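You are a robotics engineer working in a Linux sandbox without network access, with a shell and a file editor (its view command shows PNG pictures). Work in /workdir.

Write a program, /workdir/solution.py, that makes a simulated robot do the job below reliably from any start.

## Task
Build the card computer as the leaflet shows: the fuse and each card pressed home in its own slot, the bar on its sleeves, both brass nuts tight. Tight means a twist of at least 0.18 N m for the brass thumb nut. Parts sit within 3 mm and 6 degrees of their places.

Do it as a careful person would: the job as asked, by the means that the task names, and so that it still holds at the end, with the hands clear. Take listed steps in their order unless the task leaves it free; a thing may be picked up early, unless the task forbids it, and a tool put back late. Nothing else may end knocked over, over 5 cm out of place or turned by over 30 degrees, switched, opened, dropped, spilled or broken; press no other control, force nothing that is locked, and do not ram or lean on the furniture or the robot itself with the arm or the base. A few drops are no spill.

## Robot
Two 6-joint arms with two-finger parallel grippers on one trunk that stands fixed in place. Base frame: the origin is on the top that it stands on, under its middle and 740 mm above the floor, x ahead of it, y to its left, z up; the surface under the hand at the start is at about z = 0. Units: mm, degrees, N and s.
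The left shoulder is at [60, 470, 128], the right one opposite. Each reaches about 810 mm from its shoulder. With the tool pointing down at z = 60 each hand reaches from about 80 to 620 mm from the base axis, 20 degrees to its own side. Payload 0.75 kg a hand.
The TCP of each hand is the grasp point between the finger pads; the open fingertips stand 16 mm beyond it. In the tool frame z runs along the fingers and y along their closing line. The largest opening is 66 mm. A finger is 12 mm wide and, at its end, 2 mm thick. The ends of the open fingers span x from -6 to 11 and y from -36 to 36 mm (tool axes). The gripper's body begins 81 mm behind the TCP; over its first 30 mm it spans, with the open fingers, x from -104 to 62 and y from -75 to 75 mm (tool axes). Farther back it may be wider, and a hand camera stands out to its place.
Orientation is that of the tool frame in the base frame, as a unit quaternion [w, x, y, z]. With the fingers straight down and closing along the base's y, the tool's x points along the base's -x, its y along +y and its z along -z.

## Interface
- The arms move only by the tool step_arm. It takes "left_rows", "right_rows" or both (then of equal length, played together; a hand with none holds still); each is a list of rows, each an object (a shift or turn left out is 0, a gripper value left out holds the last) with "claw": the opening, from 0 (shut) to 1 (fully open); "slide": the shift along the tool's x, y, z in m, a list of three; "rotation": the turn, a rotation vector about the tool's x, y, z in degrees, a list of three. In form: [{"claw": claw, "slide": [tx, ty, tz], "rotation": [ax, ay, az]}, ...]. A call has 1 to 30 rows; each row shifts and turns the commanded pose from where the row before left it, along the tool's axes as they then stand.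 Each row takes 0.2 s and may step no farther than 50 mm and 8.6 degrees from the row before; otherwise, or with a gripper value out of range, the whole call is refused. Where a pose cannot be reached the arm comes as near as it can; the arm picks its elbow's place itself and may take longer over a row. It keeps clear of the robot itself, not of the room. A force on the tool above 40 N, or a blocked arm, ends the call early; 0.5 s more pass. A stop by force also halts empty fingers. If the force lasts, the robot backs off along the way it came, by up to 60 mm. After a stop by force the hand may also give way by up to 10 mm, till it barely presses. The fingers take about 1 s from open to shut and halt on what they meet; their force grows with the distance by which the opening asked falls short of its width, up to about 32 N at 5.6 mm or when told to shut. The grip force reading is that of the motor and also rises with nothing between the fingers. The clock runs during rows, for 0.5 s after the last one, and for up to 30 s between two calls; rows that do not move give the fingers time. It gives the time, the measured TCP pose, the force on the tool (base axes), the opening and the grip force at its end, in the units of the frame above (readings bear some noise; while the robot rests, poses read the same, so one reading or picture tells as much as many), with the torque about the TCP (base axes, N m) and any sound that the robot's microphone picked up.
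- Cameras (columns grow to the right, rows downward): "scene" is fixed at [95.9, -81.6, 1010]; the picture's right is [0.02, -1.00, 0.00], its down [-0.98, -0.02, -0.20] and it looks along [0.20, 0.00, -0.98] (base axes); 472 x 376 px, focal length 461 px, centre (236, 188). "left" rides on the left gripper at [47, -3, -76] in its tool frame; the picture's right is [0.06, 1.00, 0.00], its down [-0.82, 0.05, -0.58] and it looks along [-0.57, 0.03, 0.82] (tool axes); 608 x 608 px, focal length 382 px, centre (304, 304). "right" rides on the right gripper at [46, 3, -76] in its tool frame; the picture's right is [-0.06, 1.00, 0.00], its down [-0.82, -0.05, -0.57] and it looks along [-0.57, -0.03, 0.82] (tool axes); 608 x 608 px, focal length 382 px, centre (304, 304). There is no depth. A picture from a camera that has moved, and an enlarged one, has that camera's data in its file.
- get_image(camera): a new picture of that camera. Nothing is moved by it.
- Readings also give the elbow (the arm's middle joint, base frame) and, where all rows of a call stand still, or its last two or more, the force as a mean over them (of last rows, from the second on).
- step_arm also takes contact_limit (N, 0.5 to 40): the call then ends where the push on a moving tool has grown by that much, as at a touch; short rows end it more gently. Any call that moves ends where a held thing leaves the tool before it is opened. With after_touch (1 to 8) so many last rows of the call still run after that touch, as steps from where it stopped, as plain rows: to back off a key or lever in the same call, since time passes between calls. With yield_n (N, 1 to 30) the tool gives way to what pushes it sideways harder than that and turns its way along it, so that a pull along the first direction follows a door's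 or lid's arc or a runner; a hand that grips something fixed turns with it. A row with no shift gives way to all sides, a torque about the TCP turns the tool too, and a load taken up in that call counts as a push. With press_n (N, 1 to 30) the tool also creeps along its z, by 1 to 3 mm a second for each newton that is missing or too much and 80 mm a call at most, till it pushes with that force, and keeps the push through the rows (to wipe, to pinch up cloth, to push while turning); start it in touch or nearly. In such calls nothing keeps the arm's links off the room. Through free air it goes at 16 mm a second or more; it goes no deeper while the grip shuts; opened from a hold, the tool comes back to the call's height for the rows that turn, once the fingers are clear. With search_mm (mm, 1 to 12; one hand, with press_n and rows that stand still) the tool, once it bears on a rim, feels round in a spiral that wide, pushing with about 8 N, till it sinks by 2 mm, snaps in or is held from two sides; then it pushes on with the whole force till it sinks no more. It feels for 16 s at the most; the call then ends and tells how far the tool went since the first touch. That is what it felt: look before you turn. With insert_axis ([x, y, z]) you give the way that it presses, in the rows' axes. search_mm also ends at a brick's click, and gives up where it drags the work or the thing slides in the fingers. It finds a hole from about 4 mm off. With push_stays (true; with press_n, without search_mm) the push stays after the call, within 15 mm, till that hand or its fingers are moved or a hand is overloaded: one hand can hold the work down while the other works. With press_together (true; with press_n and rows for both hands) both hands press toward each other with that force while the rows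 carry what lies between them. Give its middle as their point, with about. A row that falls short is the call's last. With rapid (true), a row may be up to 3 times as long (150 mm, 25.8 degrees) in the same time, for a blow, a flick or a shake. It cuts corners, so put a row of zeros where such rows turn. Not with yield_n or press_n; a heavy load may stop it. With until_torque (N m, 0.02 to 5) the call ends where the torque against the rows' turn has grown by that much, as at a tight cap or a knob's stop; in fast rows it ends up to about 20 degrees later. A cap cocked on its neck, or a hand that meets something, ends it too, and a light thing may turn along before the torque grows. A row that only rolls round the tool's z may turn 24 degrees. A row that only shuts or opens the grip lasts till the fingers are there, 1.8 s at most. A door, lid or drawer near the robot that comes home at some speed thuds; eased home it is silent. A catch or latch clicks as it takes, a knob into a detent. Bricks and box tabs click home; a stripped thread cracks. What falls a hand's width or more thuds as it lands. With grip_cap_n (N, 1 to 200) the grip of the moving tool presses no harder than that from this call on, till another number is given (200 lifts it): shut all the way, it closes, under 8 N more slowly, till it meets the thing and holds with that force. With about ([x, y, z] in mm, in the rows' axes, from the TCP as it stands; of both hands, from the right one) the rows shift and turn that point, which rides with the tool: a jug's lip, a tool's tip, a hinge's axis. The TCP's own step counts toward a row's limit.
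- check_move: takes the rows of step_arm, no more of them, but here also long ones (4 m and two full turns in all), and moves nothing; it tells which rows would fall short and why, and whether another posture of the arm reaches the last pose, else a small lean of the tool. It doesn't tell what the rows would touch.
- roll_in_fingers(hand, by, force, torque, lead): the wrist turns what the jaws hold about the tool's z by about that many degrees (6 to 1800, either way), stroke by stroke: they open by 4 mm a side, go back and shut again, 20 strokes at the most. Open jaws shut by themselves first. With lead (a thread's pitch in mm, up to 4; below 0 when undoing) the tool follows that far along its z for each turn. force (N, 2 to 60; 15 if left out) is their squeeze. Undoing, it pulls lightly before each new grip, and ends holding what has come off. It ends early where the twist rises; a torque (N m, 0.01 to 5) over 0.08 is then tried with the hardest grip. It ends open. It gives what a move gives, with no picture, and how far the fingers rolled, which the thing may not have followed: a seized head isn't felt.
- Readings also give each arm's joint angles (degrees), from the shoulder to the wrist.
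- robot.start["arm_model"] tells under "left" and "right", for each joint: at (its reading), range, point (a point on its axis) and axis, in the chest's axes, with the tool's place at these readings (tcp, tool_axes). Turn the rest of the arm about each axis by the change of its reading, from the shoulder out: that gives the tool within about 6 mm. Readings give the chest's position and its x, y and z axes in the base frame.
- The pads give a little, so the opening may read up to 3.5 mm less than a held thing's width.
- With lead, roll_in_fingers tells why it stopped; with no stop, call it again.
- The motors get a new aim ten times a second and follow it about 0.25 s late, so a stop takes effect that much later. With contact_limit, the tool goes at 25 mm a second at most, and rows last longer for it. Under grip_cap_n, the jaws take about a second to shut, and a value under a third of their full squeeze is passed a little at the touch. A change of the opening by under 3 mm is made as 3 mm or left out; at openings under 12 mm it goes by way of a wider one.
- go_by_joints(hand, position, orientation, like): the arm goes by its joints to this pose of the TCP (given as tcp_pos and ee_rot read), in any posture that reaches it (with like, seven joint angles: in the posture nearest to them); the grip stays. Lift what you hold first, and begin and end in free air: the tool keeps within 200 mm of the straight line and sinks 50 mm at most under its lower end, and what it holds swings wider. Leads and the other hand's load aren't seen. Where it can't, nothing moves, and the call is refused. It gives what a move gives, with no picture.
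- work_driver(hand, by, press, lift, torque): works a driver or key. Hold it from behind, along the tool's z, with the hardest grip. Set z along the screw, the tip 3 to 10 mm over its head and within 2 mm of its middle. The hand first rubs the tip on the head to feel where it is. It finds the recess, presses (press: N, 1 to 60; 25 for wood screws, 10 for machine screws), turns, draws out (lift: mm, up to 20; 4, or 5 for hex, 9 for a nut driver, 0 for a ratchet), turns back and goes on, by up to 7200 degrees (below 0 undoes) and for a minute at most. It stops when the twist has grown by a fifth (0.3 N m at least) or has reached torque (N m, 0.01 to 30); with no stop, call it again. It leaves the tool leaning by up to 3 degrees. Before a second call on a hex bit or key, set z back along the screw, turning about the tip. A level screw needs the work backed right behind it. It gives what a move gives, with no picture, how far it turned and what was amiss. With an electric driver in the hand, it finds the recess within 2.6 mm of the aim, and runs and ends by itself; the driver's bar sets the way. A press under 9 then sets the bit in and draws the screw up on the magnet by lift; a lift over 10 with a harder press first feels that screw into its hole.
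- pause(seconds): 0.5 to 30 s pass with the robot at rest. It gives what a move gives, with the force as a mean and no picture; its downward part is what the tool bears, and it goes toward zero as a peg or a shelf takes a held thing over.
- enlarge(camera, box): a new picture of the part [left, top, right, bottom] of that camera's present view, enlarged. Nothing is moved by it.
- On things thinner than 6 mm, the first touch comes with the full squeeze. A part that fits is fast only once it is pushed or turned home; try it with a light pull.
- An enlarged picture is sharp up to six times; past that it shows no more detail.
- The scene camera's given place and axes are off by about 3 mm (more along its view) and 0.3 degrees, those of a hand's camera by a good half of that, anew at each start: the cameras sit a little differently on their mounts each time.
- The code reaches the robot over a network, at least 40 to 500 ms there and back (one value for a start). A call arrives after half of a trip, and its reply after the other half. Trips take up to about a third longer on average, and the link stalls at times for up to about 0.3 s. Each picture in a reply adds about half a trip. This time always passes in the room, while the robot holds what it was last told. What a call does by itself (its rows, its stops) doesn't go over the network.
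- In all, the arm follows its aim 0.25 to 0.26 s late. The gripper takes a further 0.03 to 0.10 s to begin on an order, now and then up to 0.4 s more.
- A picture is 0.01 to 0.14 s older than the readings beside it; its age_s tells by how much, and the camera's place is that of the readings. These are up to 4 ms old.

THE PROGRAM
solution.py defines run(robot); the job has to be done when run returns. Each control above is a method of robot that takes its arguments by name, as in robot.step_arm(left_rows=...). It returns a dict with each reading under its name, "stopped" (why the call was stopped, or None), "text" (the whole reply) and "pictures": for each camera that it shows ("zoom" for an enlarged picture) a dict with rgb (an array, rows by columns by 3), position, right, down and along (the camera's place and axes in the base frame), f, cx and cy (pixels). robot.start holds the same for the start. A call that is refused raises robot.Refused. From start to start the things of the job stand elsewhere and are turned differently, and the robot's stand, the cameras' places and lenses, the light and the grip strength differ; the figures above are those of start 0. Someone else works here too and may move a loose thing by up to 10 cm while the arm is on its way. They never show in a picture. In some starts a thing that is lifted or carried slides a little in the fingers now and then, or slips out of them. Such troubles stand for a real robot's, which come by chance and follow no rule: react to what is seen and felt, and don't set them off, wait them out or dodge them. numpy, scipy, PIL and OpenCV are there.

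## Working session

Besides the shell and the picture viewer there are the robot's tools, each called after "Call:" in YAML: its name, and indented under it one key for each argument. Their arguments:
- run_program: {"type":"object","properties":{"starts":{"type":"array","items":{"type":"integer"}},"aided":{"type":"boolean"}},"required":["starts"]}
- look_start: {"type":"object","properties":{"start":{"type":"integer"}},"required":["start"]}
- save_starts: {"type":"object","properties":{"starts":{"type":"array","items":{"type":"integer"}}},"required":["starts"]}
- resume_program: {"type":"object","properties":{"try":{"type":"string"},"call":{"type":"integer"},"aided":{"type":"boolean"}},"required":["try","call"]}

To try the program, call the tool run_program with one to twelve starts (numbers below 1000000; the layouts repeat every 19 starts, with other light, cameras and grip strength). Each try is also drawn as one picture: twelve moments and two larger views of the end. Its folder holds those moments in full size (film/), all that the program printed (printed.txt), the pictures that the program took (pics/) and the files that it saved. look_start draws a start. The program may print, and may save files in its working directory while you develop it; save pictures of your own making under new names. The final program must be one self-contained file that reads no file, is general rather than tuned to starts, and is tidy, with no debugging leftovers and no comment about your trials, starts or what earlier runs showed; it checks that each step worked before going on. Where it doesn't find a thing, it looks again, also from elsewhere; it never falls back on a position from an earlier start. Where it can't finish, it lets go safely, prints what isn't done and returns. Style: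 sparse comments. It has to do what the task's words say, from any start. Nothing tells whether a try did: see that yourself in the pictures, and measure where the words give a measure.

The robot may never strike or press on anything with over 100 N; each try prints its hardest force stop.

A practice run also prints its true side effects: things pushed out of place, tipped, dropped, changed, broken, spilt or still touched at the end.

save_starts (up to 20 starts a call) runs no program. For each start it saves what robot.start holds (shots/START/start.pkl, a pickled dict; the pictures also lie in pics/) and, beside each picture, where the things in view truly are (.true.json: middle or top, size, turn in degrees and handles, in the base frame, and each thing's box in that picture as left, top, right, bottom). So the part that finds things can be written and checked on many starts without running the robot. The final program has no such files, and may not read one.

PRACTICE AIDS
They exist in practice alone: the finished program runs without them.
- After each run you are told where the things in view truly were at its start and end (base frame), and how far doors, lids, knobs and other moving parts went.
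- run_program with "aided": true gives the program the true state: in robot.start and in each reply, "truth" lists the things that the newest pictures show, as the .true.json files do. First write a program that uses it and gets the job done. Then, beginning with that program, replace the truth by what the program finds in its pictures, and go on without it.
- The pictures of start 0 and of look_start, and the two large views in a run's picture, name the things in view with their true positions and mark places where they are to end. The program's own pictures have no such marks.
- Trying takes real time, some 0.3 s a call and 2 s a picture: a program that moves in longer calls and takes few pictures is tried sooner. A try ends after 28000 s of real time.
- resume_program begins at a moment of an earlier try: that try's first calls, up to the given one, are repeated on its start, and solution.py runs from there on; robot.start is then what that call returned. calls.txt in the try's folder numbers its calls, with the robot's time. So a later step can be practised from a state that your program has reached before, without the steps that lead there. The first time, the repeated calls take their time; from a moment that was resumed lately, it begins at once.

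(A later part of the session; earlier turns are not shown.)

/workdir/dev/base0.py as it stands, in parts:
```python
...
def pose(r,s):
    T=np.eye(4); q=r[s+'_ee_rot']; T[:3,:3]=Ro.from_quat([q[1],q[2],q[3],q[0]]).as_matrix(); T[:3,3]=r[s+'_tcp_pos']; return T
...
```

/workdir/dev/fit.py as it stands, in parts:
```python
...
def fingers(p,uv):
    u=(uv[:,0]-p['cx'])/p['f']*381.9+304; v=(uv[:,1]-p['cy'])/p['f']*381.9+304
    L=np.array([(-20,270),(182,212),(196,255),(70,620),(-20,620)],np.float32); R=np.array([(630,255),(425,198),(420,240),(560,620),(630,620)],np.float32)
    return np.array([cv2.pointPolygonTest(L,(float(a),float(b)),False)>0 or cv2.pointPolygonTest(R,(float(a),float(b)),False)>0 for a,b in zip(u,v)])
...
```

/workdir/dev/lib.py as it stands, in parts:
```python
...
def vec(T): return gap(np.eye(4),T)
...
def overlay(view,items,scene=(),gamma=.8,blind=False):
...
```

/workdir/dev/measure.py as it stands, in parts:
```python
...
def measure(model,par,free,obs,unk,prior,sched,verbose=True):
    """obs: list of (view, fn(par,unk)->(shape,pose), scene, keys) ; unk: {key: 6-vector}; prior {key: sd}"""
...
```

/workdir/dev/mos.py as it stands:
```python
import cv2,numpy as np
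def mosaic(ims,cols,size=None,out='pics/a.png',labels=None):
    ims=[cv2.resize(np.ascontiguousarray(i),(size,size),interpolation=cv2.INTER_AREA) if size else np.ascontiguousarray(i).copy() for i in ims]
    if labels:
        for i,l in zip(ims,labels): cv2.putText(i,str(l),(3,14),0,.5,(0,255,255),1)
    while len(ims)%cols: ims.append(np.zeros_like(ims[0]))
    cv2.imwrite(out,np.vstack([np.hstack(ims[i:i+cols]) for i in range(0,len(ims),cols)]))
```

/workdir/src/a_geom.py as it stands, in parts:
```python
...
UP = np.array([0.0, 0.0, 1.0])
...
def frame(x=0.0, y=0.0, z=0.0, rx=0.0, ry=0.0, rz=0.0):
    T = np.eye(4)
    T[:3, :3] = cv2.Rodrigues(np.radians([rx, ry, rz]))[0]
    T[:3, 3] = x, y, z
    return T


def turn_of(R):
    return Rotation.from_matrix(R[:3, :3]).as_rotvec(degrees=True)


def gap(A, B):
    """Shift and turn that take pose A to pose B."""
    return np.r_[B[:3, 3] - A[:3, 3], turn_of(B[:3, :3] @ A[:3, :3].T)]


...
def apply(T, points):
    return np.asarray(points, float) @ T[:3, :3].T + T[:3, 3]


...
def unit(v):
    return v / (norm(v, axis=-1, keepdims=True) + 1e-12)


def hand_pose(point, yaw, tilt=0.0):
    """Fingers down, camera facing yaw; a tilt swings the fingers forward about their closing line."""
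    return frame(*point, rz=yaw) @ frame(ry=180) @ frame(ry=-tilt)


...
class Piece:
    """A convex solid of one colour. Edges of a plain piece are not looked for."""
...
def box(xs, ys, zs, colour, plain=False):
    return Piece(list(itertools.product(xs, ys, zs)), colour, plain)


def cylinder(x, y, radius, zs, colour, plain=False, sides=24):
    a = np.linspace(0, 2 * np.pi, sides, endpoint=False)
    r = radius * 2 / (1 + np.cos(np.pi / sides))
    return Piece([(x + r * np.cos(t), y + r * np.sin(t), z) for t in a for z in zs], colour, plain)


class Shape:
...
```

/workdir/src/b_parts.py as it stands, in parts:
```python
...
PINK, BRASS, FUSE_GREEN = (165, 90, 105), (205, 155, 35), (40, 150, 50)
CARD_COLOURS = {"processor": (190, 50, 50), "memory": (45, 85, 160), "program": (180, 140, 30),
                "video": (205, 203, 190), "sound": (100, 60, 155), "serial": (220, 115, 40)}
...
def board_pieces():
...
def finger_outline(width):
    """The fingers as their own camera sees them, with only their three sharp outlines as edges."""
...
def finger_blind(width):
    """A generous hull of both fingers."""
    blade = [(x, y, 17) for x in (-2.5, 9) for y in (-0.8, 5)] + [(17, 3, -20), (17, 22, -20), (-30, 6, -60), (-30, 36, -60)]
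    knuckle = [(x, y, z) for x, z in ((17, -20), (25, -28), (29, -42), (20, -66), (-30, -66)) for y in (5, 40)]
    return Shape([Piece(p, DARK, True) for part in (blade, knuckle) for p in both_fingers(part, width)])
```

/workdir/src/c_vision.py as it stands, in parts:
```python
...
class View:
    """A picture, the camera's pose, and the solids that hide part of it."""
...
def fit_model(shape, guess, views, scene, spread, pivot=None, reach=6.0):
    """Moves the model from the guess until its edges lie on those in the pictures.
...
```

```bash
cd /workdir && cat > src/d_arm.py <<'E'


# ---------------------------------------------------------------- the arms

class Link:
    """The connection to the robot, with its latest readings."""

    def __init__(self, robot):
        self.robot = robot
        self.state = dict(robot.start)

    def call(self, control, **arguments):
        reply = getattr(self.robot, control)(**arguments)
        self.state.update(reply)
        return reply

    def picture(self, camera, window=None):
        if window is None:
            return self.call("get_image", camera=camera)["pictures"][camera]
        return self.call("enlarge", camera=camera, box=window)["pictures"]["zoom"]


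def camera_pose(picture):
    return with_axes(picture["position"], [picture[k] for k in ("right", "down", "along")])


class Kinematics:
    """One arm's geometry. A Kalman filter learns how its readings err: joint offsets, sag, base and camera mount."""

    PRIOR = np.r_[1, 1, 1, 2.5, 2.5, 3, 2, 2.5, 4, 4, 8, 8, 4, 0.5, 0.5, 1, 0.2, 0.2, 0.3, 0.2, 0.2, 0.2]
    SCATTER = np.diag(np.square([0.3, 0.3, 0.3, 0.07, 0.07, 0.07]))

    def __init__(self, state, side):
        model = state["arm_model"][side]
        self.used = [i for i, axis in enumerate(model["axis"]) if norm(axis) > 0.5]
        chest = with_axes(state["chest position"], state["chest axes"])
        self.zero = np.array(model["at"])[self.used]
        self.limits = np.array(model["range"])[self.used]
        self.pivots = apply(chest, np.array(model["point"])[self.used])
        self.axes = unit(np.array(model["axis"])[self.used]) @ chest[:3, :3].T
        self.rest = chest @ with_axes(model["tcp"], model["tool_axes"])
        self.wrist = apply(inv(self.rest), self.pivots[4])
        self.world = np.eye(4)
        self.errors = np.zeros(len(self.PRIOR))
        self.doubt = np.diag(np.square(self.PRIOR))

    def chain(self, q):
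        """Tool pose, and the point and direction of each joint, in the robot's base frame."""
        T, points, axes = np.eye(4), [], []
        for point, axis, angle in zip(self.pivots, self.axes, q - self.zero):
            points.append(T[:3, :3] @ point + T[:3, 3])
            axes.append(T[:3, :3] @ axis)
            joint = frame(0, 0, 0, *(axis * angle))
            joint[:3, 3] = point - joint[:3, :3] @ point
            T = T @ joint
        return T @ self.rest, np.array(points), np.array(axes)

    def solve(self, pose):
        """Joint angles for a pose in the base frame, elbow up and wrist bent down; None when out of reach."""
        axes, shoulder = self.axes, self.pivots[1]
        upper, fore = self.pivots[2] - shoulder, self.pivots[4] - self.pivots[2]
        wrist = apply(pose, self.wrist) - shoulder
        cosine = (wrist @ wrist - upper @ upper - fore @ fore) / (2 * norm(upper) * norm(fore))
        if abs(cosine) > 1:
            return None
        q = np.zeros(6)

        def turned(*joints):
            return np.linalg.multi_dot([np.eye(3)] + [frame(0, 0, 0, *(axes[j] * q[j]))[:3, :3] for j in joints])

        q[0] = angle_about(axes[0], np.cross(axes[1], UP), wrist)
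        q[2] = np.degrees(np.arccos(cosine)) - angle_about(axes[2], upper, fore)
        q[1] = angle_about(axes[1], upper + turned(2) @ fore, wrist @ turned(0))
        left = turned(0, 1, 2).T @ pose[:3, :3] @ self.rest[:3, :3].T
        pointing = left @ self.rest[:3, 2]
        q[3] = angle_about(axes[3], self.rest[:3, 2], pointing)
        q[4] = angle_about(axes[4], self.rest[:3, 2], pointing @ turned(3))
        q[5] = angle_about(axes[5], axes[4], left @ axes[4] @ turned(3, 4))
        return (q + self.zero + 180) % 360 - 180

    def give(self, q, errors):
        """How far each joint truly stands from its reading."""
        T, points, axes = self.chain(q)
        masses = np.array([points[1] + points[2], points[2] + points[4], 1.2 * points[4] + 0.8 * T[:3, 3]]) / 2
        load = [(masses[first:] - points[j]).sum(0) @ [axes[j, 1], -axes[j, 0], 0] for j, first in ((1, 0), (2, 1), (3, 2), (4, 2))]
        return errors[:6] + np.r_[0, errors[6:10] * load / 1200, 0]

    def base(self, errors):
        return self.world @ frame(*self.pivots[0]) @ frame(*errors[10:16]) @ frame(*-self.pivots[0])

    def corrected(self, q, reading, errors):
        bent = self.chain(q + self.give(q, errors))[0]
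        return self.base(errors) @ bent @ inv(self.chain(q)[0]) @ reading @ frame(*errors[16:])

    def posture(self, target):
        """The joint readings that put the tool at the target; None when out of reach."""
        q = self.solve(inv(self.base(self.errors)) @ target @ inv(frame(*self.errors[16:])))
        if q is None:
            return None
        q = q - self.give(q - self.give(q, self.errors), self.errors)
        return q if (q > self.limits[:, 0] + 3).all() and (q < self.limits[:, 1] - 3).all() else None

    def uncertainty(self, q, reading):
        """Sensitivity of the tool's pose (in its own axes) to the errors, and its covariance."""
        back = inv(self.corrected(q, reading, self.errors))
        trials = self.errors + 0.01 * np.eye(len(self.errors))
        H = np.array([gap(np.eye(4), back @ self.corrected(q, reading, e)) / 0.01 for e in trials]).T
        return H, H @ self.doubt @ H.T + self.SCATTER

    def learn(self, H, covariance, change, information):
        gain = self.doubt @ H.T @ inv(covariance)
        self.errors = self.errors + gain @ change
        self.doubt = self.doubt - gain @ (covariance - inv(inv(covariance) + information)) @ gain.T


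class Arm(Kinematics):
    def __init__(self, link, side):
        super().__init__(link.state, side)
        self.link, self.side = link, side
        self.mount = inv(self.rest) @ camera_pose(link.state["pictures"][side])
        self.aim = self.reading()

    def value(self, name):
        return self.link.state[f"{self.side}_{name}"]

    def joints(self):
        return np.array(self.value("joint angles"))[self.used]

    def width(self):
        return self.value("gripper_width")

    def reading(self):
        T = frame(*self.value("tcp_pos"))
        T[:3, :3] = Rotation.from_quat(np.roll(self.value("ee_rot"), -1)).as_matrix()
        return T

    def tool(self):
        return self.corrected(self.joints(), self.reading(), self.errors)

    def find_fingers(self, picture):
        """Corrects the camera's mount by where it sees the fingers."""
        fit = fit_model(finger_outline(self.width()), np.eye(4), [View(picture, self.mount)], [],
                        [2, 2, 3, 0.15, 0.15, 0.15], self.mount, 5)
        if fit.score > 0.8:
            self.mount = inv(fit.pose) @ self.mount
        return fit.score > 0.8

    def view(self, picture):
        return View(picture, self.tool() @ self.mount, [(finger_blind(self.width()), inv(self.mount))])

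    def locate(self, view, landmark, scene):
        """Corrects the view, and later readings, by where the picture shows the fixed landmark."""
        H, covariance = self.uncertainty(self.joints(), self.reading())
        tool = view.pose @ inv(self.mount)
        lever = apply(inv(tool), np.zeros(3))
        spread = np.c_[np.eye(3), np.radians(np.cross(np.eye(3), lever)).T]
        reach = np.clip(3 * np.sqrt(np.trace(spread @ covariance @ spread.T)), 2.5, 30)
        fit = fit_model(landmark, np.eye(4), [view], scene, covariance, tool, reach)
        change = gap(np.eye(4), inv(tool) @ inv(fit.pose) @ tool)
        if fit.score < 0.62 or fit.count < 60 or change @ inv(covariance) @ change > 60:
            return False
        self.learn(H, covariance, change, fit.information)
        view.pose = inv(fit.pose) @ view.pose
        return True
E
python3 - <<'E'
s=open('/workdir/src/a_geom.py').read()
s=s.replace('''def turn_of(R):''','''def with_axes(point, axes):
    T = frame(*point)
    T[:3, :3] = Rotation.from_matrix(np.transpose(axes)).as_matrix()
    return T


def turn_of(R):''')
s=s.replace('''def hand_pose(''','''def angle_about(axis, a, b):
    return np.degrees(np.arctan2(np.linalg.det([axis, a, b]), a @ b - (a @ axis) * (b @ axis)))


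def hand_pose(''')
open('/workdir/src/a_geom.py','w').write(s)
E
cd dev && cat >> lib.py <<'E'
class Fake:
    def __init__(s,start): s.start=start
def offline(start,board):
    d=pickle.load(open(f'/workdir/shots/{start}/start.pkl','rb')); link=Link(Fake(d)); arms={s:Arm(link,s) for s in('left','right')}
    for s,a in arms.items(): a.world=frame(-board[0],-board[1],0); a.find_fingers(d['pictures'][s])
    return link,arms
E
cat > t4.py <<'E'
from lib import *
board=Shape(board_pieces())
for st in (15,7,4):
    D=pickle.load(open(f'../runs/007_start{st}/log.pkl','rb')); L=D['log']; link,arms=offline(st,L[0]['board']); E={'left':[],'right':[]}
    for p in L:
        if p['tag']!='cal': continue
        a=arms[p['cam']]; link.state.update(p['r']); v=a.view(p); T0=a.tool(); t=time.time()
        ok=a.locate(v,board,[]); T1=v.pose@inv(a.mount); E[a.side].append(np.r_[gap(T0,T1),ok,gap(a.tool(),T1)[:3]])
        q=a.posture(a.tool()); 
        if len(E[a.side])<6 and st==15: print(a.side,E[a.side][-1],round(time.time()-t,2),None if q is None else q-a.joints(), gap(a.chain(a.joints())[0],a.reading())[:3])
    for s,e in E.items(): e=np.array(e); print(st,s,e[:,6].mean(),np.sqrt((e[4:]**2).mean(0)),'\n    ',arms[s].errors)
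E
python3 t4.py
```

```text
right [ 1.21 -5.54  0.44 -1.61  0.47  4.07  1.    0.01 -0.04 -0.14] 0.15 [ 0.    0.03 -0.17  0.03  0.14 -0.03] [-0.05 -0.06  0.57]
right [ 1.74  0.47  0.12  0.   -0.09  0.26  1.    0.16 -0.09 -0.08] 0.14 [ 0.04 -0.03  0.1  -0.02 -0.12  0.15] [ 0.04 -0.01 -0.31]
right [-1.06  1.1   1.08 -0.01 -0.25  0.04  1.   -0.04  0.05  0.13] 0.1 [-0.01 -0.05  0.03  0.18  0.04  0.  ] [-0.21  0.24  0.33]
right [-0.24  0.31  0.28 -0.01  0.07  0.03  1.   -0.08  0.03  0.14] 0.08 [ 0.03 -0.01 -0.05  0.07 -0.01 -0.  ] [0.06 0.23 0.31]
right [-0.32 -0.19 -0.24 -0.03  0.07  0.03  1.   -0.15 -0.08 -0.09] 0.08 [-0.05  0.02 -0.08 -0.04  0.03  0.05] [ 0.53 -0.35  0.35]
left [ 1.04 -2.29  1.3  -0.54  1.36  0.94  1.   -0.01 -0.   -0.04] 0.12 [ 0.04  0.05 -0.09  0.05  0.03  0.04] [-0.07 -0.31  0.03]
left [-0.38  0.34  0.17 -0.08 -0.13  0.23  1.   -0.01  0.03 -0.03] 0.11 [ 0.05 -0.06  0.05  0.05 -0.   -0.09] [-0.49  0.05  0.18]
left [ 0.01  0.33 -0.31 -0.03  0.07  0.05  1.    0.01  0.12 -0.11] 0.09 [ 0.    0.06 -0.17  0.    0.1  -0.07] [ 0.21 -0.04  0.28]
left [ 0.45 -0.52  0.6  -0.04 -0.11  0.02  1.    0.17 -0.1  -0.04] 0.12 [-0.07  0.   -0.05  0.08  0.08 -0.13] [0.42 0.56 0.2 ]
left [ 0.09 -0.07 -0.13 -0.03  0.09 -0.09  1.    0.03 -0.   -0.07] 0.11 [-0.02  0.03  0.06  0.08 -0.06  0.03] [ 0.18  0.11 -0.55]
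15 left 1.0 [0.33 0.16 0.22 0.11 0.06 0.08 1.   0.14 0.1  0.1 ] 
     [-0.13  0.07 -0.39  1.03  0.23  0.94 -0.21  0.87 -1.19 -1.6   1.21 -1.13 -0.05  0.07  0.08  0.12  0.19 -0.03  0.11  0.02 -0.07 -0.  ]
15 right 1.0 [0.18 0.33 0.24 0.08 0.07 0.04 1.   0.13 0.17 0.17] 
     [ 0.3  -0.05 -0.63 -1.65  1.71 -4.07  0.22  0.58 -1.41  0.48  3.53 -1.43 -0.92 -0.14  0.09  0.3   0.25  0.01 -0.09 -0.02  0.11 -0.02]
7 left 1.0 [0.21 0.23 0.13 0.07 0.05 0.06 1.   0.15 0.15 0.08] 
     [ 0.29  0.32 -0.48 -1.07  0.04  0.74 -0.01  0.27 -0.9   1.69  0.47 -2.43  0.87  0.41 -0.21 -0.21  0.05  0.07 -0.   -0.05 -0.04  0.  ]
7 right 1.0 [0.17 0.25 0.18 0.06 0.04 0.06 1.   0.11 0.14 0.12] 
     [ 0.38 -0.31 -0.16 -2.52 -0.14  0.74  0.2   0.49 -0.77 -0.76 -0.76  0.09 -0.57 -0.28  0.13  0.36  0.26  0.06 -0.01  0.08 -0.08  0.  ]
4 left 1.0 [0.11 0.17 0.17 0.04 0.05 0.04 1.   0.1  0.11 0.12] 
     [-0.02  0.53 -0.47  0.56  0.01 -0.33 -0.1  -0.29 -2.11  0.62 -0.69 -0.47 -0.18  0.22 -0.25 -0.02  0.04  0.02  0.03 -0.09 -0.22 -0.  ]
4 right 1.0 [0.19 0.33 0.2  0.05 0.06 0.05 1.   0.12 0.15 0.14] 
     [-0.1  -0.66 -0.38  0.46 -1.37  2.28  0.31  1.36 -0.32  0.25 -4.84 -2.38  0.12  0.03  0.48 -0.    0.19 -0.1  -0.13 -0.13 -0.03  0.01]
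```

```bash
cd /workdir/dev && cat > views6.py <<'E'
from measure import *
board=Shape(board_pieces())
def views6():
    link,arms=offline(1,(290,-150)); a=arms['right']
    L4=pickle.load(open('../runs/004_start1/log.pkl','rb'))['log']; L=pickle.load(open('../runs/006_start1/log.pkl','rb'))['log']
    for p in L4[::4]+L[12::2]:
        link.state.update(p['r']); a.locate(a.view(p),board,[])
    V={}
    for i in range(12,len(L),2):
        link.state.update(L[i]['r']); V[i]=a.view(L[i]); ok=a.locate(V[i],board,[]); V[i+1]=a.view(L[i+1]); V[i+1].pose=V[i].pose
        if not ok: print('no board',i)
    return V,a.base(a.errors)
E
cat > m_parts.py <<'E'
from views6 import *
V,W=views6(); Z=np.zeros(6); ims=[]
def run(model,par,idx,T0,sd,sched=[(3,0),(2,0),(2,1),(1.5,1),(1,1),(1,1),(.7,1),(.7,1)],free=None,scene=[],show=None):
    unk={'T':Z}; prior={'T':sd}; obs=[]
    for i in idx:
        unk[i]=Z; prior[i]=[.15,.15,.15,.03,.03,.03]; C=V[i].pose
        obs.append((V[i],0,lambda u,i=i,C=C:C@frame(*u[i])@inv(C)@T0@frame(*u['T']),scene,['T',i]))
    par,unk=measure(model,par,free or list(par),obs,unk,prior,sched,verbose=False); print('  pose',vec(T0@frame(*unk['T'])))
    for o,i in zip(obs,idx):
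        if show is None or i in show: ims.append(overlay(o[0],[(model(type('o',(),par),0),o[2](unk))],scene))
    return par
SLIT=(15,15,15)
def sock(q,_):
    P=[box((q.x0,q.x1),(q.y0,q.y1),(9.5,q.z),(62,61,61))]
    for y in (q.ya,q.yb): P.append(box((q.sx-q.sw,q.sx+q.sw),(y-q.sl,y+q.sl),(q.z-1,q.z+.05),SLIT))
    return Shape(P)
run(sock,dict(x0=-118,x1=-107.6,y0=-58.7,y1=-25.3,z=25.5,ya=-50.9,yb=-33.6,sx=-112.7,sw=1.8,sl=5.2),[13,15,17,19],np.eye(4),[.001]*6,scene=[(Shape(board_pieces()[:2]),np.eye(4))],show=[13,17])
def rod(q,_):
    a=np.linspace(0,2*np.pi,24,endpoint=False); c=lambda r,z:[(q.x+r*np.cos(t),q.y+r*np.sin(t),z) for t in a]
    return Shape([Piece(c(q.r,q.z0)+c(q.r,q.z-q.c),(170,168,160)),Piece(c(q.r0,q.z-1)+c(q.r0,q.z),(250,250,250))])
run(rod,dict(x=-112,y=0,z=109.5,r=3,r0=2,c=2,z0=96),[21,23,25,31][:3],np.eye(4),[.001]*6,scene=[(board,np.eye(4))][:0],sched=[(1,1),(1,1),(.7,1),(.5,1)],show=[21,25])
def fuse(q,_):
    P=[box((-q.t,q.t),(-q.w,q.w),(0,q.h),FUSE_GREEN)]
    for s in(-1,1): P.append(box((-.4,.4),(s*q.b0,s*q.b1),(-q.l,0),(215,212,205)))
    return Shape(P)
run(fuse,dict(t=4.5,w=14.5,h=20,b0=4.5,b1=12.5,l=13),[27,29,31],W@frame(444,-149,4.5,rz=-174+90)@frame(ry=-90)@frame(z=-3.5),[3,3,3,3,3,3],sched=[(6,0),(4,0),(3,0),(2,1),(1.5,1),(1,1),(.7,1)],show=[27,29])
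def nut(q,_):
    return Shape([cylinder(0,0,q.r,(0,q.h),BRASS),cylinder(0,0,q.b,(q.h-1,q.h+.05),(30,25,10))])
run(nut,dict(r=12.3,h=13,b=3.3),[33,35,37],W@frame(236,-366,0),[3,3,.3,.01,.01,.01],sched=[(6,0),(4,0),(3,0),(2,1),(1.5,1),(1,1),(.7,1)],show=[37])
def bar(q,_):
    P=[box((-q.l,q.l),(-q.w,q.w),(0,q.h),(225,225,225))]+[cylinder(s*q.hx,0,q.r,(q.h-1,q.h+.05),(90,50,60)) for s in(-1,1)]
    P+=[box((-q.rl,q.rl),(-q.rw,q.rw),(-14,q.rz),PINK)]
    return Shape(P)
run(bar,dict(l=124,w=10,h=8,hx=112,r=3.5,rl=125,rw=18,rz=-9),[38,39,40,41,42,43],W@frame(282,-267,14,rz=1),[3,3,.5,.5,.5,1],sched=[(6,0),(4,0),(3,1),(2,1),(1.5,1),(1,1),(.7,1)],show=[39])
mosaic(ims,4,490,out='../pics/a.png')
E
python3 m_parts.py
```

```text
no board 34
no board 36
no board 52
no board 54
no board 56
no board 58
x0=-118.05(0.11) x1=-106.21(0.12) y0=-58.86(0.11) y1=-25.30(0.13) z=26.27(0.30) ya=-50.57(0.10) yb=-33.61(0.11) sx=-112.06(0.10) sw=1.75(0.02) sl=5.20(0.03)
  pose [ 0.  0. -0.  0. -0. -0.]
x=-111.94(0.12) y=-0.20(0.15) z=109.50(0.30) r=3.18(0.02) r0=2.03(0.01) c=2.36(0.07) z0=96.72(0.33)
  pose [ 0. -0.  0.  0. -0.  0.]
t=3.36(0.16) w=13.52(0.07) h=21.33(0.17) b0=4.91(0.08) b1=13.88(0.09) l=12.30(0.13)
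  pose [146.15  -5.98   2.59 -70.94 -62.42 -60.82]
r=12.34(0.02) h=8.67(0.13) b=3.36(0.01)
  pose [ -53.4  -218.9     1.2    -0.14    0.28   -0.04]
l=126.12(0.26) w=10.26(0.04) h=4.24(0.35) hx=114.00(0.23) r=3.38(0.02) rl=127.34(0.22) rw=18.62(0.05) rz=-14.21(0.86)
  pose [  -7.54 -119.3    13.33   -0.16   -0.04    0.8 ]
```

View /workdir/pics/a.png

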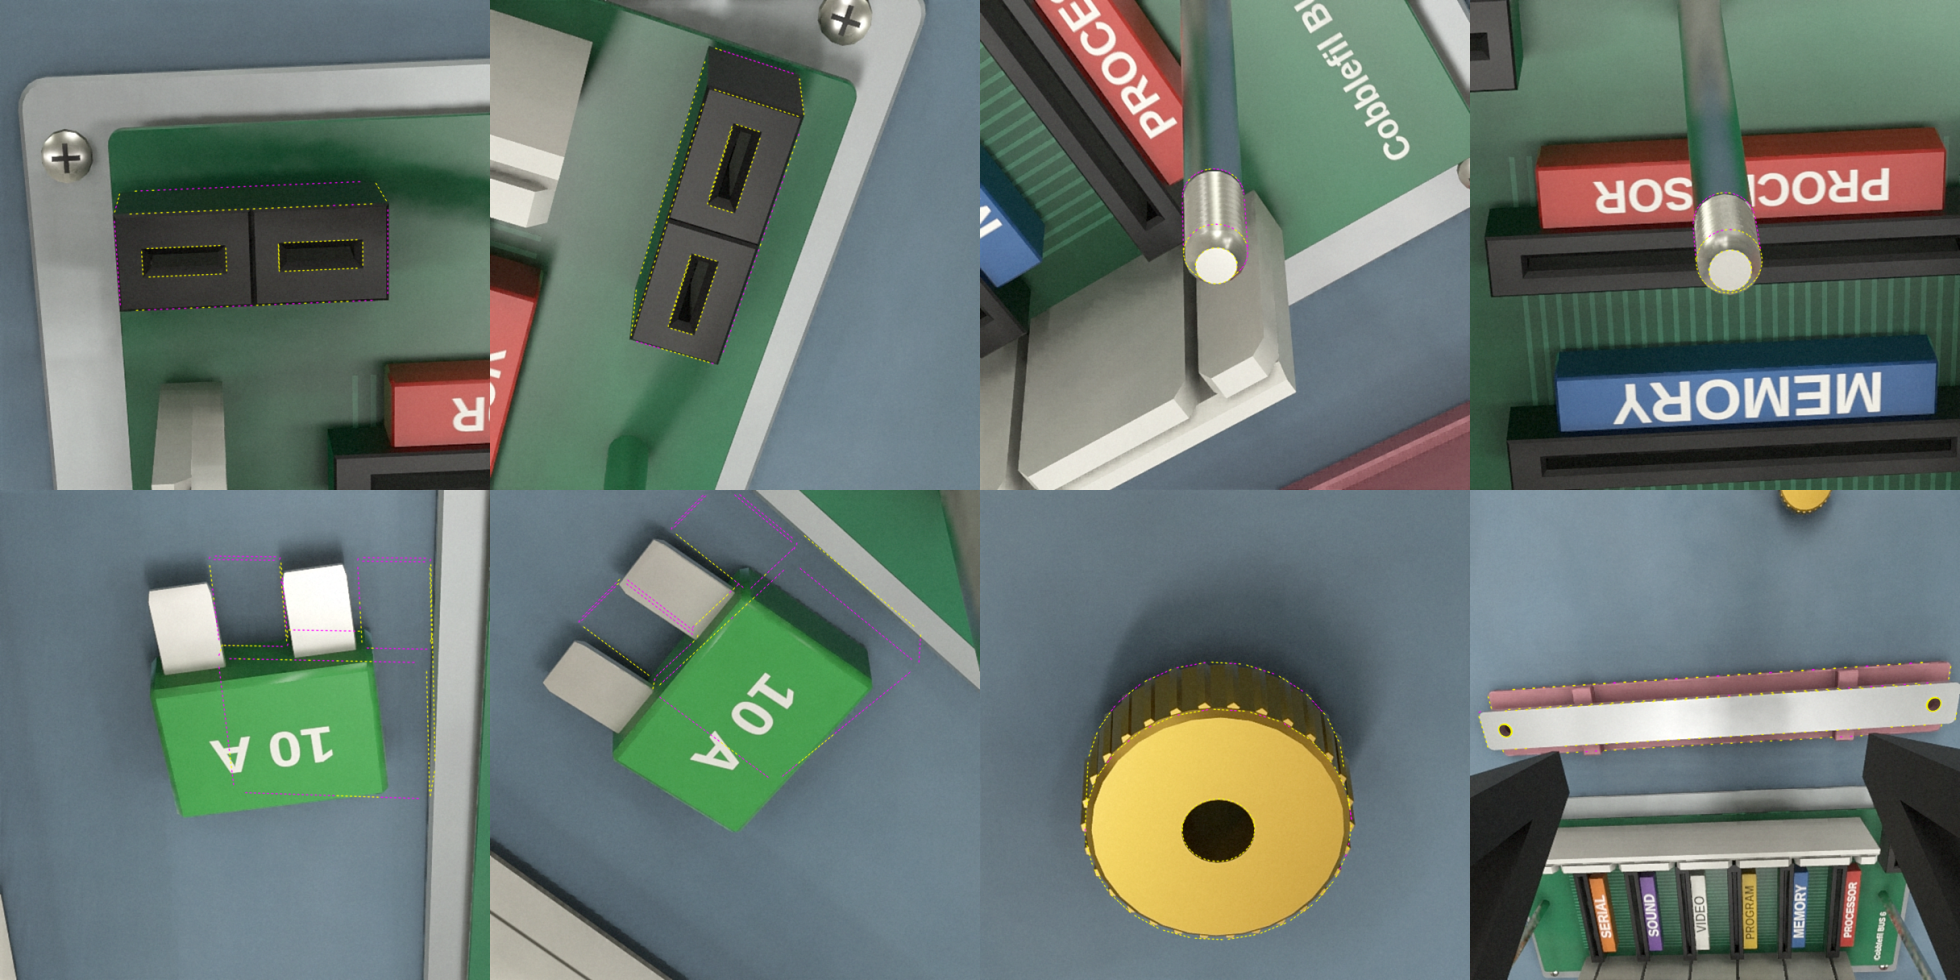

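```bash
cd /workdir/dev && python3 - <<'E'
s=open('m_parts.py').read()
head=s[:s.index('SLIT=')]
open('mp.py','w').write(head)
E
cat > m_parts2.py <<'E'
from mp import *
print(vec(W))
def fuse(q,_):
    P=[box((-q.t,q.t),(-q.w,q.w),(0,q.h),FUSE_GREEN)]
    for s in(-1,1): P.append(box((-.4,.4),(s*q.b0,s*q.b1),(-q.l,0),(215,212,205)))
    return Shape(P)
par=dict(t=4.5,w=14.5,h=20,b0=4.5,b1=12.5,l=13)
T=W@frame(444,-149,4.5,rz=-174+90)@frame(ry=-90)@frame(z=-3.5)
f=fit_model(fuse(type('o',(),par),0),T,[V[26],V[28],V[30]],[],[5,5,5,3,3,3],reach=14); print(vec(f.pose),f.score,vec(T))
run(fuse,par,[27,29,31],f.pose,[3,3,3,3,3,3],sched=[(3,0),(2,1),(1.5,1),(1,1),(.7,1)],show=[27,29,31])
def bar(q,_):
    P=[box((-q.l,q.l),(-q.w,q.w),(0,q.h),(225,225,225))]+[cylinder(s*q.hx,0,q.r,(q.h-1,q.h+.05),(90,50,60)) for s in(-1,1)]
    P+=[box((-q.rl,q.rl),(-q.rw,q.rw),(-14,q.rz),PINK)]
    return Shape(P)
run(bar,dict(l=124,w=10,h=8,hx=112,r=3.5,rl=125,rw=18,rz=-9),[38,39,40,41,42,43],W@frame(282,-267,11,rz=1),[3,3,3,.5,.5,1],sched=[(6,0),(4,0),(3,1),(2,1),(1.5,1),(1,1),(.7,1)],show=[38,40,41,42,43],free=['r','hx','rz'])
mosaic(ims,4,490,out='../pics/a.png')
E
python3 m_parts2.py
```

```text
no board 34
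no board 36
no board 52
no board 54
no board 56
no board 58
[-295.52  146.78   -1.91   -0.14    0.28   -0.04]
[154.67  -5.38   4.37 -65.19 -72.96 -65.31] 0.9123711340206185 [148.76  -5.99   0.77 -65.1  -71.88 -64.6 ]
t=3.68(0.09) w=14.37(0.05) h=20.82(0.10) b0=4.51(0.04) b1=12.42(0.05) l=12.11(0.05)
  pose [154.6   -5.85   4.51 -64.66 -72.53 -65.08]
r=3.32(0.02) hx=112.04(0.06) rz=-9.47(0.17)
  pose [  -7.94 -119.77   14.1    -0.05    0.13    0.82]
```

View /workdir/pics/a.png

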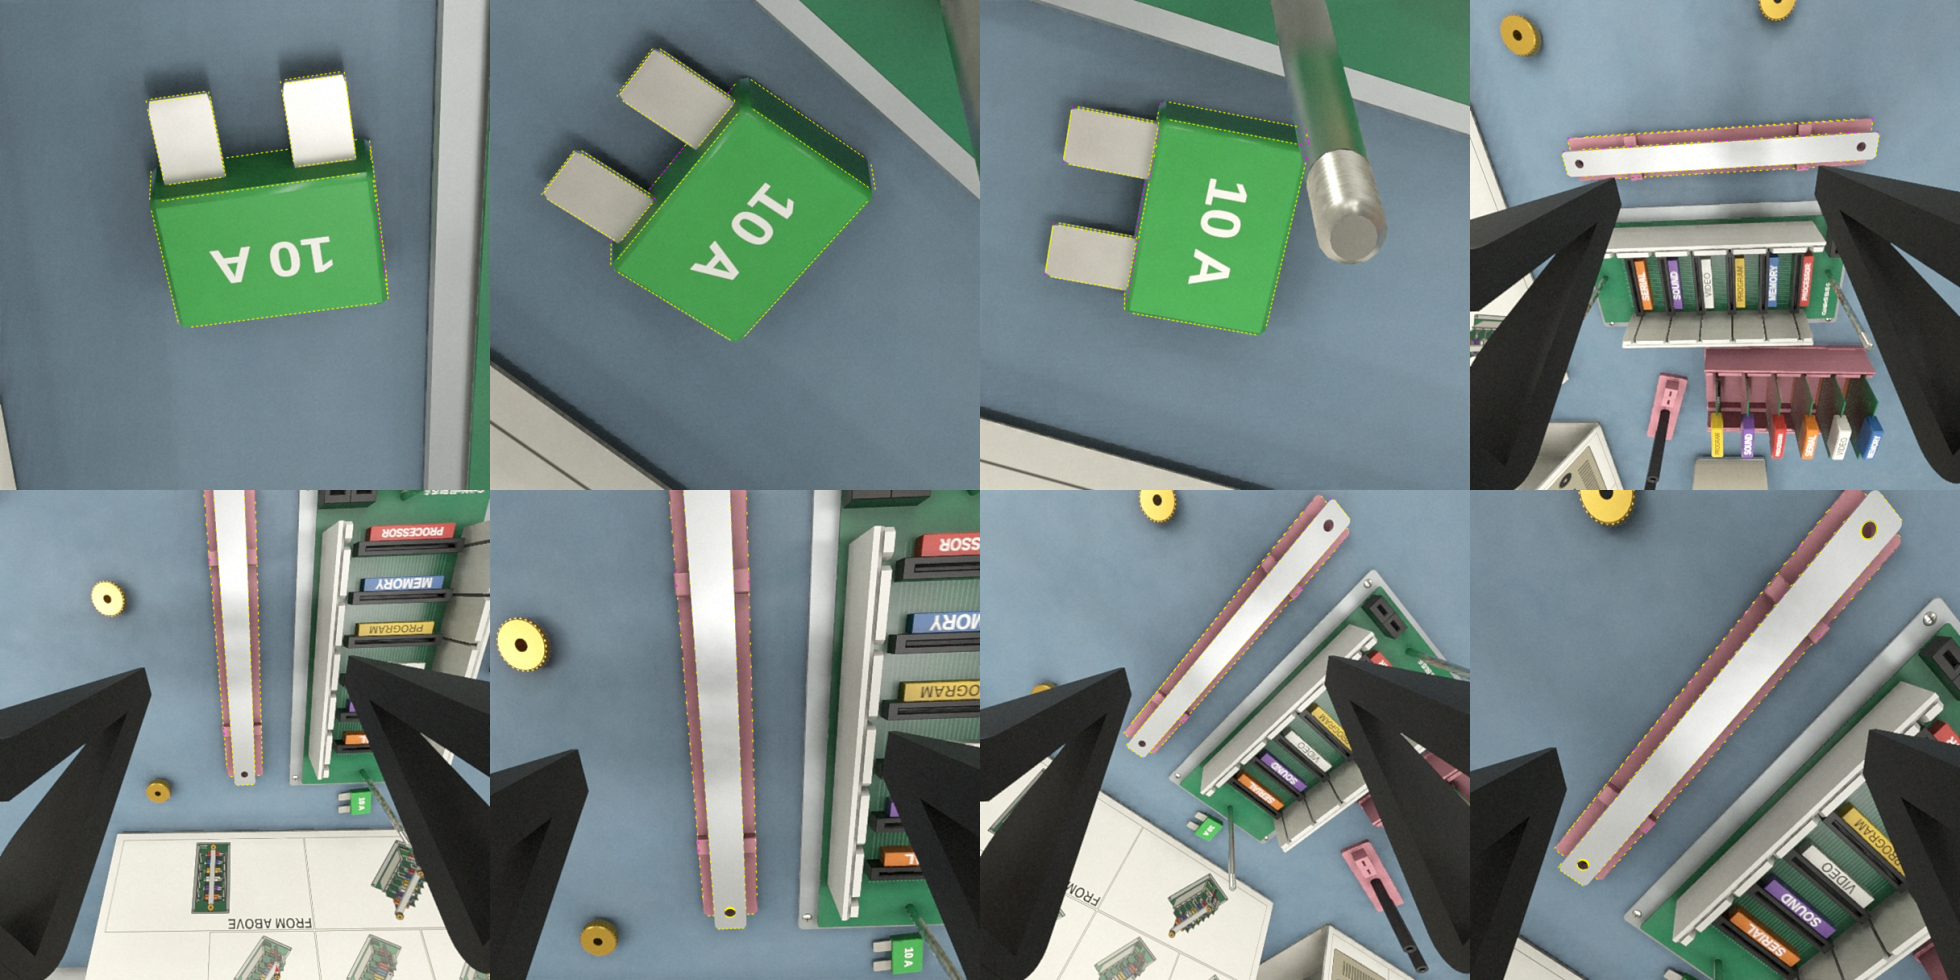

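```bash
cd /workdir/dev && cat > m_parts3.py <<'E'
from mp import *
def nut(q,_):
    return Shape([cylinder(0,0,q.r,(q.z0,q.h),BRASS),cylinder(0,0,q.b,(q.h-1,q.h+.05),(30,25,10))])
run(nut,dict(r=12.3,h=13,z0=4,b=3.3),[33,35,37],frame(-53.4,-218.9,0),[3,3,.01,.01,.01,.01],sched=[(3,0),(2,1),(1.5,1),(1,1),(.7,1)],show=[37])
order='memory video serial processor sound program'.split()
def cards(q,_):
    P=[]
    for i,n in enumerate(order):
        T=frame((i-2.5)*32+q.dx,0,6,ry=q.lean)
        for p in (box((-q.t,q.t),(-q.hl+q.hy,q.hl+q.hy),(q.h0,q.h1),CARD_COLOURS[n]),box((-.8,.8),(-q.w,q.w),(8,q.top),(50,120,70))): P.append(Piece(apply(T,p.points),p.colour))
    P+=[box((-q.L,q.L),(-q.W,q.W),(0,q.zb),(120,65,80))]
    for s in(-1,1): P+=[box((-q.L,q.L),(s*q.w0,s*q.w1),(q.zb,q.zt),PINK)]
    return Shape(P)
par=dict(dx=0,lean=0,t=6,hl=27,hy=0,h0=60,h1=76,w=50,top=64,L=94,W=58,zb=6,w0=48,w1=55,zt=36)
T=frame(215-290,17+150,0,rz=-2)
f=fit_model(cards(type('o',(),par),0),T,[V[44],V[46],V[48]],[],[5,5,.1,.1,.1,3],reach=10); print(vec(f.pose),f.score)
run(cards,par,[45,47,49,51,53],f.pose,[3,3,.01,.01,.01,3],sched=[(4,1),(3,1),(3,1),(2,1),(2,1),(1.5,1),(1,1),(.7,1)])
mosaic(ims,3,608,out='../pics/a.png')
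E
python3 m_parts3.py | grep -v "no board"
```

```text
r=12.19(0.02) h=13.02(0.28) z0=5.43(0.31) b=3.30(0.01)
  pose [ -53.86 -218.75    0.      0.      0.      0.  ]
[-76.28 164.61  -0.43  -0.5    0.18  -2.6 ] 0.49596367305751765
dx=1.54(0.08) lean=-2.27(0.04) t=6.07(0.02) hl=25.04(0.02) hy=-0.31(0.03) h0=59.57(0.09) h1=75.35(0.08) w=49.81(0.03) top=62.32(0.08) L=92.21(0.07) W=57.78(0.08) zb=0.86(0.44) w0=46.66(0.04) w1=55.44(0.04) zt=37.10(0.13)
  pose [-74.99 164.06  -0.43  -0.48   0.18  -2.06]
```

View /workdir/pics/a.png

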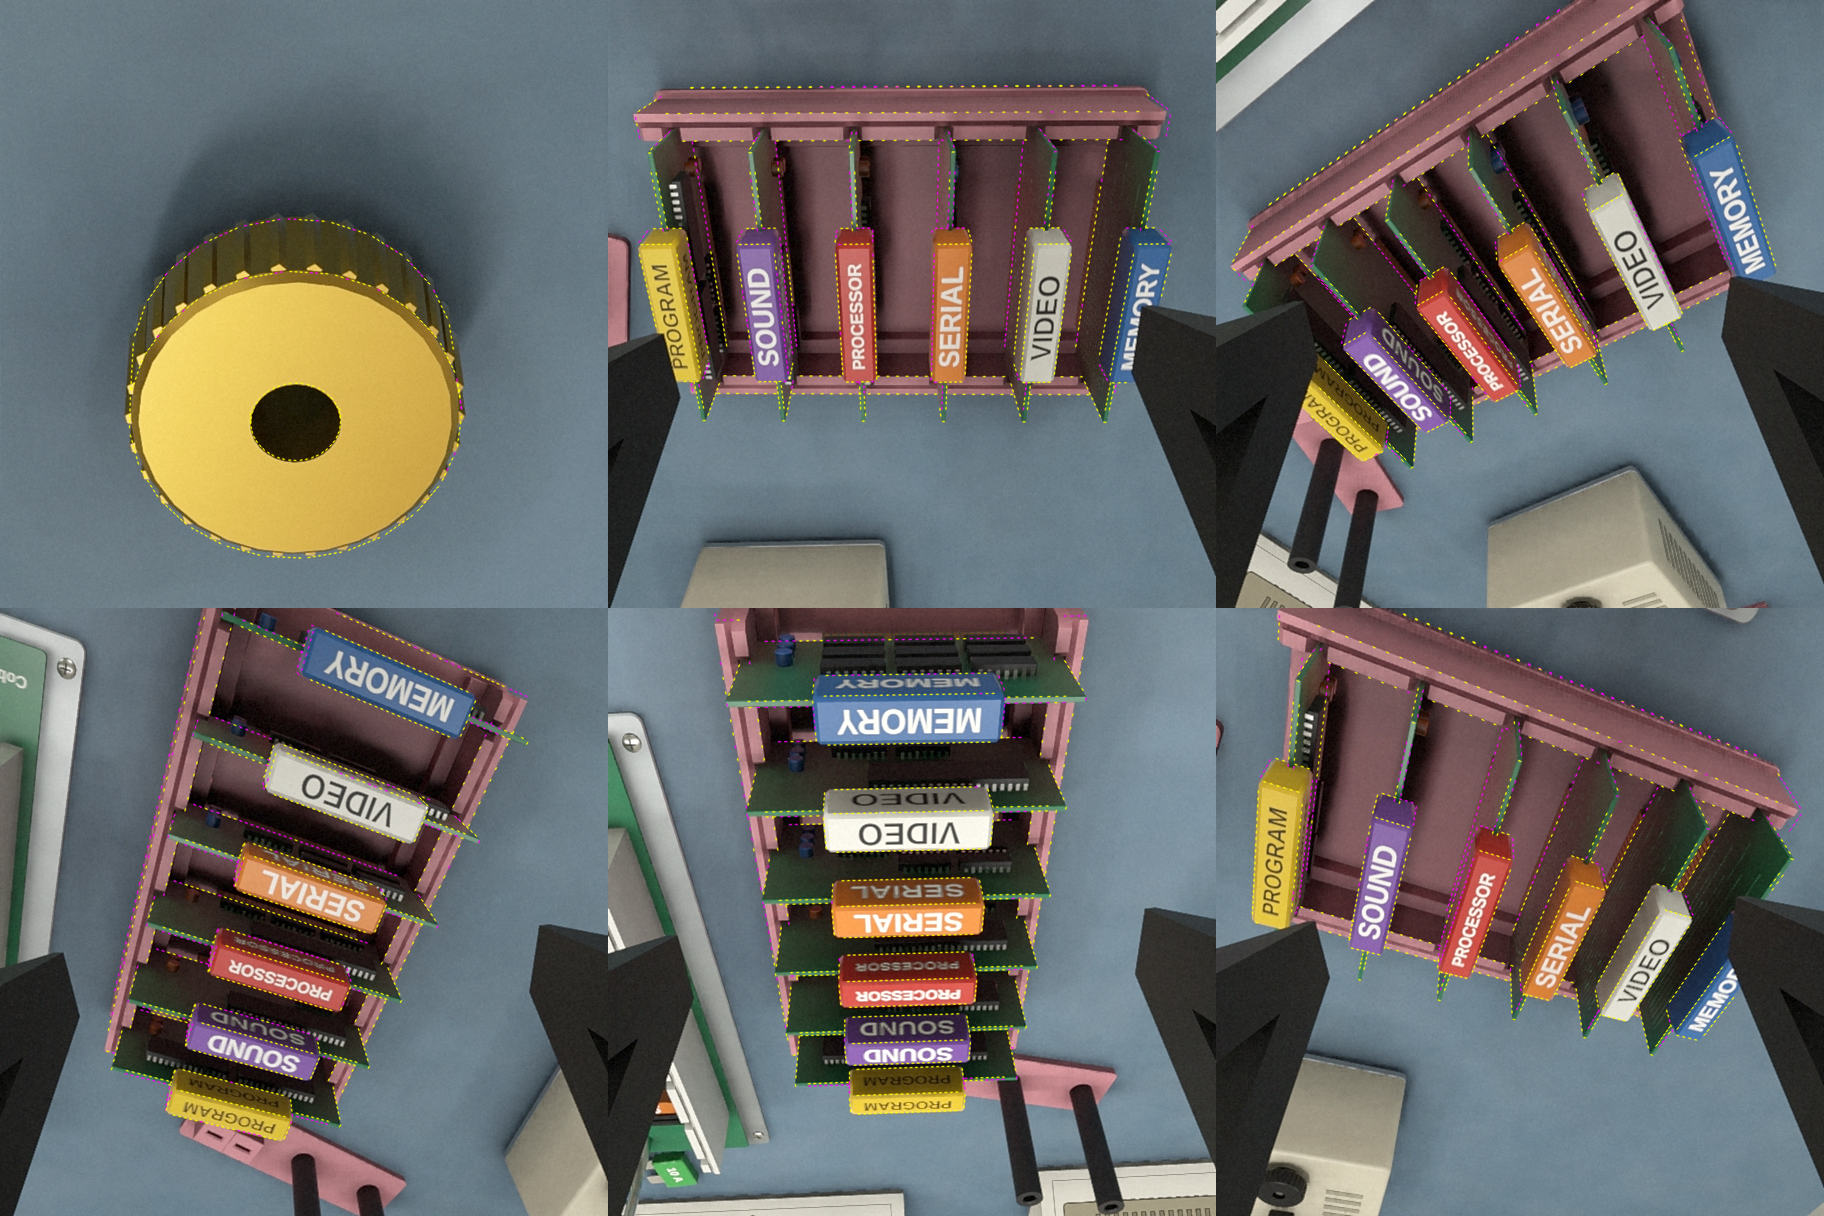

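```bash
cd /workdir/dev && cat > m_parts4.py <<'E'
from mp import *
def pegs(q,_):
    P=[box((q.x0,q.x1),(-q.w,q.w),(0,q.z),PINK),box((q.f0,q.f1),(-q.fw,q.fw),(q.z,q.fz),PINK)]
    for x in (q.a,q.b): P+=[cylinder(x,0,q.r,(6,q.h),(35,33,33)),cylinder(x,0,q.br,(q.h-1,q.h+.05),(5,5,5))]
    return Shape(P)
par=dict(x0=-66,x1=66,w=18,z=6,f0=-62,f1=-30,fw=6,fz=22,a=0,b=46,r=7,h=87,br=3.4)
T=frame(369-290,74+147,0,rz=74)
f=fit_model(pegs(type('o',(),par),0),T,[V[i] for i in(44,54,56,58,38)],[],[5,5,.01,.01,.01,3],reach=10); print(vec(f.pose),f.score)
run(pegs,par,[38,44,49,54,55,56,57,58,59],f.pose,[3,.3,.01,.01,.01,3],sched=[(6,1),(4,1),(3,1),(3,1),(2,1),(2,1),(1.5,1),(1,1),(.7,1)],free=[k for k in par if k!='a'],show=[38,49,54,55,57,59])
mosaic(ims,3,608,out='../pics/a.png')
E
python3 m_parts4.py | grep -v "no board"; python3 - <<'E'
import pickle
L=pickle.load(open('/workdir/dev/layouts.pkl','rb'))
names={}
for i in L:
    for k,v in L[i].items():
        if k!='board': names.setdefault(k,[]).append(i)
for k,v in names.items(): print(k,len(v),L[v[0]][k][0]['size'],L[v[0]][k][0]['foot_top_z'])
for i in L: print(i,L[i]['board'],[(t['centre'],t['yaw'],t['tilt']) for t in L[i].get('green blade fuse',[])],[t['centre'][:2] for t in L[i].get('brass thumb nut',[])],[t['centre'][:2] for t in L[i].get('spacer sleeve',[])])
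E
```

```text
[ 79.32 222.16  -0.01   0.01  -0.    74.16] 0.7278481012658228
x0=-70.24(0.08) x1=62.56(0.14) w=18.14(0.03) z=5.14(0.10) f0=-65.06(0.09) f1=-30.99(0.18) fw=8.05(0.06) fz=18.22(0.16) b=46.16(0.04) r=6.90(0.01) h=86.45(0.04) br=3.31(0.02)
  pose [ 79.42 222.23  -0.01   0.01  -0.01  74.1 ]
holding bar 19 [20.0, 248.0, 8.0] [14.0, 22.0]
spacer sleeve 19 [14.0, 14.0, 81.0] [6.0, 87.0]
processor card 19 [100.0, 12.0, 76.0] [6.0, 82.0]
memory card 19 [100.0, 12.0, 76.0] [6.0, 82.0]
program card 19 [100.0, 12.0, 76.0] [6.0, 82.0]
video card 19 [100.0, 12.0, 76.0] [6.0, 82.0]
sound card 19 [100.0, 12.0, 76.0] [6.0, 82.0]
serial card 19 [100.0, 12.0, 76.0] [6.0, 82.0]
green blade fuse 19 [29.0, 9.0, 33.0] [-3.0, 14.0]
brass thumb nut 19 [25.0, 25.0, 13.0] [0.0, 13.0]
pink card holder 15 [116.0, 188.0, 36.0] [0.0, 36.0]
black thumb nut 19 [25.0, 25.0, 13.0] [73.0, 86.0]
pink peg holder 15 [132.0, 36.0, 26.0] [0.0, 26.0]
pink bar rest 18 [36.0, 250.0, 14.0] [0.0, 14.0]
power supply cover 12 [156.0, 106.0, 89.0] [8.0, 97.0]
red scrap tray 5 [100.0, 84.0, 28.0] [0.0, 28.0]
burnt regulator module 5 [38.0, 20.0, 46.0] [6.0, 52.0]
power supply leaflet 2 [420.0, 193.0, 265.0] [0.0, 265.0]
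computer leaflet 3 [420.0, 193.0, 265.0] [0.0, 265.0]
pink module holder 1 [54.0, 44.0, 21.0] [0.0, 21.0]
0 (340, -100) [([402.0, -17.0, 5.0], 1.0, 75)] [[102.0, -83.0], [203.0, -318.0]] [[456.0, 163.0], [459.0, 117.0]]
1 (290, -150) [([444.0, -149.0, 4.0], -174.0, 90)] [[420.0, -356.0], [236.0, -366.0]] [[382.0, 119.0], [369.0, 74.0]]
2 (340, -100) [([217.0, -183.0, 4.0], 0.0, 90)] [[134.0, -161.0], [161.0, -51.0]] [[436.0, 133.0], [427.0, 88.0]]
3 (340, -100) [([470.0, 225.0, 4.0], 41.0, 90)] [[427.0, -343.0], [362.0, -336.0]] [[440.0, 161.0], [454.0, 117.0]]
4 (290, -150) [([96.0, -46.0, 4.0], 127.0, 90)] [[82.0, -187.0], [141.0, -370.0]] [[399.0, 63.0], [401.0, 18.0]]
5 (240, -150) [([195.0, 113.0, 4.0], 161.0, 90)] [[15.0, -331.0], [84.0, -167.0]] [[346.0, 112.0], [345.0, 66.0]]
6 (340, -100) [([108.0, 91.0, 4.0], 2.0, 90)] [[140.0, -132.0], [224.0, -307.0]] [[427.0, 133.0], [441.0, 89.0]]
7 (340, -200) [([542.0, -28.0, 4.0], -160.0, 90)] [[128.0, -186.0], [133.0, -352.0]] [[393.0, -12.0], [376.0, 30.0]]
8 (340, -100) [([110.0, -21.0, 4.0], 118.0, 90)] [[167.0, -321.0], [367.0, -296.0]] [[464.0, 154.0], [470.0, 109.0]]
9 (340, -100) [([395.0, -188.0, 5.0], 111.0, 81)] [[278.0, -319.0], [80.0, -206.0]] [[422.0, 175.0], [423.0, 129.0]]
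10 (340, -100) [([225.0, -29.0, 9.0], 179.0, 105)] [[57.0, -169.0], [167.0, -14.0]] [[459.0, 109.0], [458.0, 63.0]]
11 (290, -200) [([396.0, -376.0, 4.0], 21.0, 90)] [[101.0, -283.0], [137.0, -189.0]] [[356.0, 22.0], [371.0, -22.0]]
12 (340, -100) [([174.0, -10.0, 4.0], 96.0, 90)] [[262.0, -11.0], [162.0, -306.0]] [[456.0, 122.0], [467.0, 77.0]]
13 (340, -100) [([457.0, -27.0, 8.0], 166.0, 102)] [[121.0, -236.0], [176.0, -92.0]] [[456.0, 140.0], [454.0, 94.0]]
14 (340, -100) [([467.0, -182.0, 4.0], 12.0, 90)] [[361.0, -314.0], [334.0, -365.0]] [[392.0, 194.0], [383.0, 149.0]]
15 (340, -100) [([465.0, -171.0, 8.0], 37.0, 101)] [[147.0, -245.0], [392.0, -343.0]] [[461.0, 166.0], [452.0, 121.0]]
16 (340, -200) [([452.0, -178.0, 14.0], -113.0, 90)] [[161.0, -171.0], [118.0, -303.0]] [[426.0, 53.0], [434.0, 8.0]]
17 (340, -100) [([185.0, -80.0, 4.0], 179.0, 90)] [[111.0, -241.0], [162.0, -186.0]] [[442.0, 118.0], [437.0, 72.0]]
18 (290, -150) [([385.0, 176.0, 4.0], 99.0, 90)] [[82.0, -187.0], [101.0, -77.0]] [[331.0, 140.0], [332.0, 94.0]]
```

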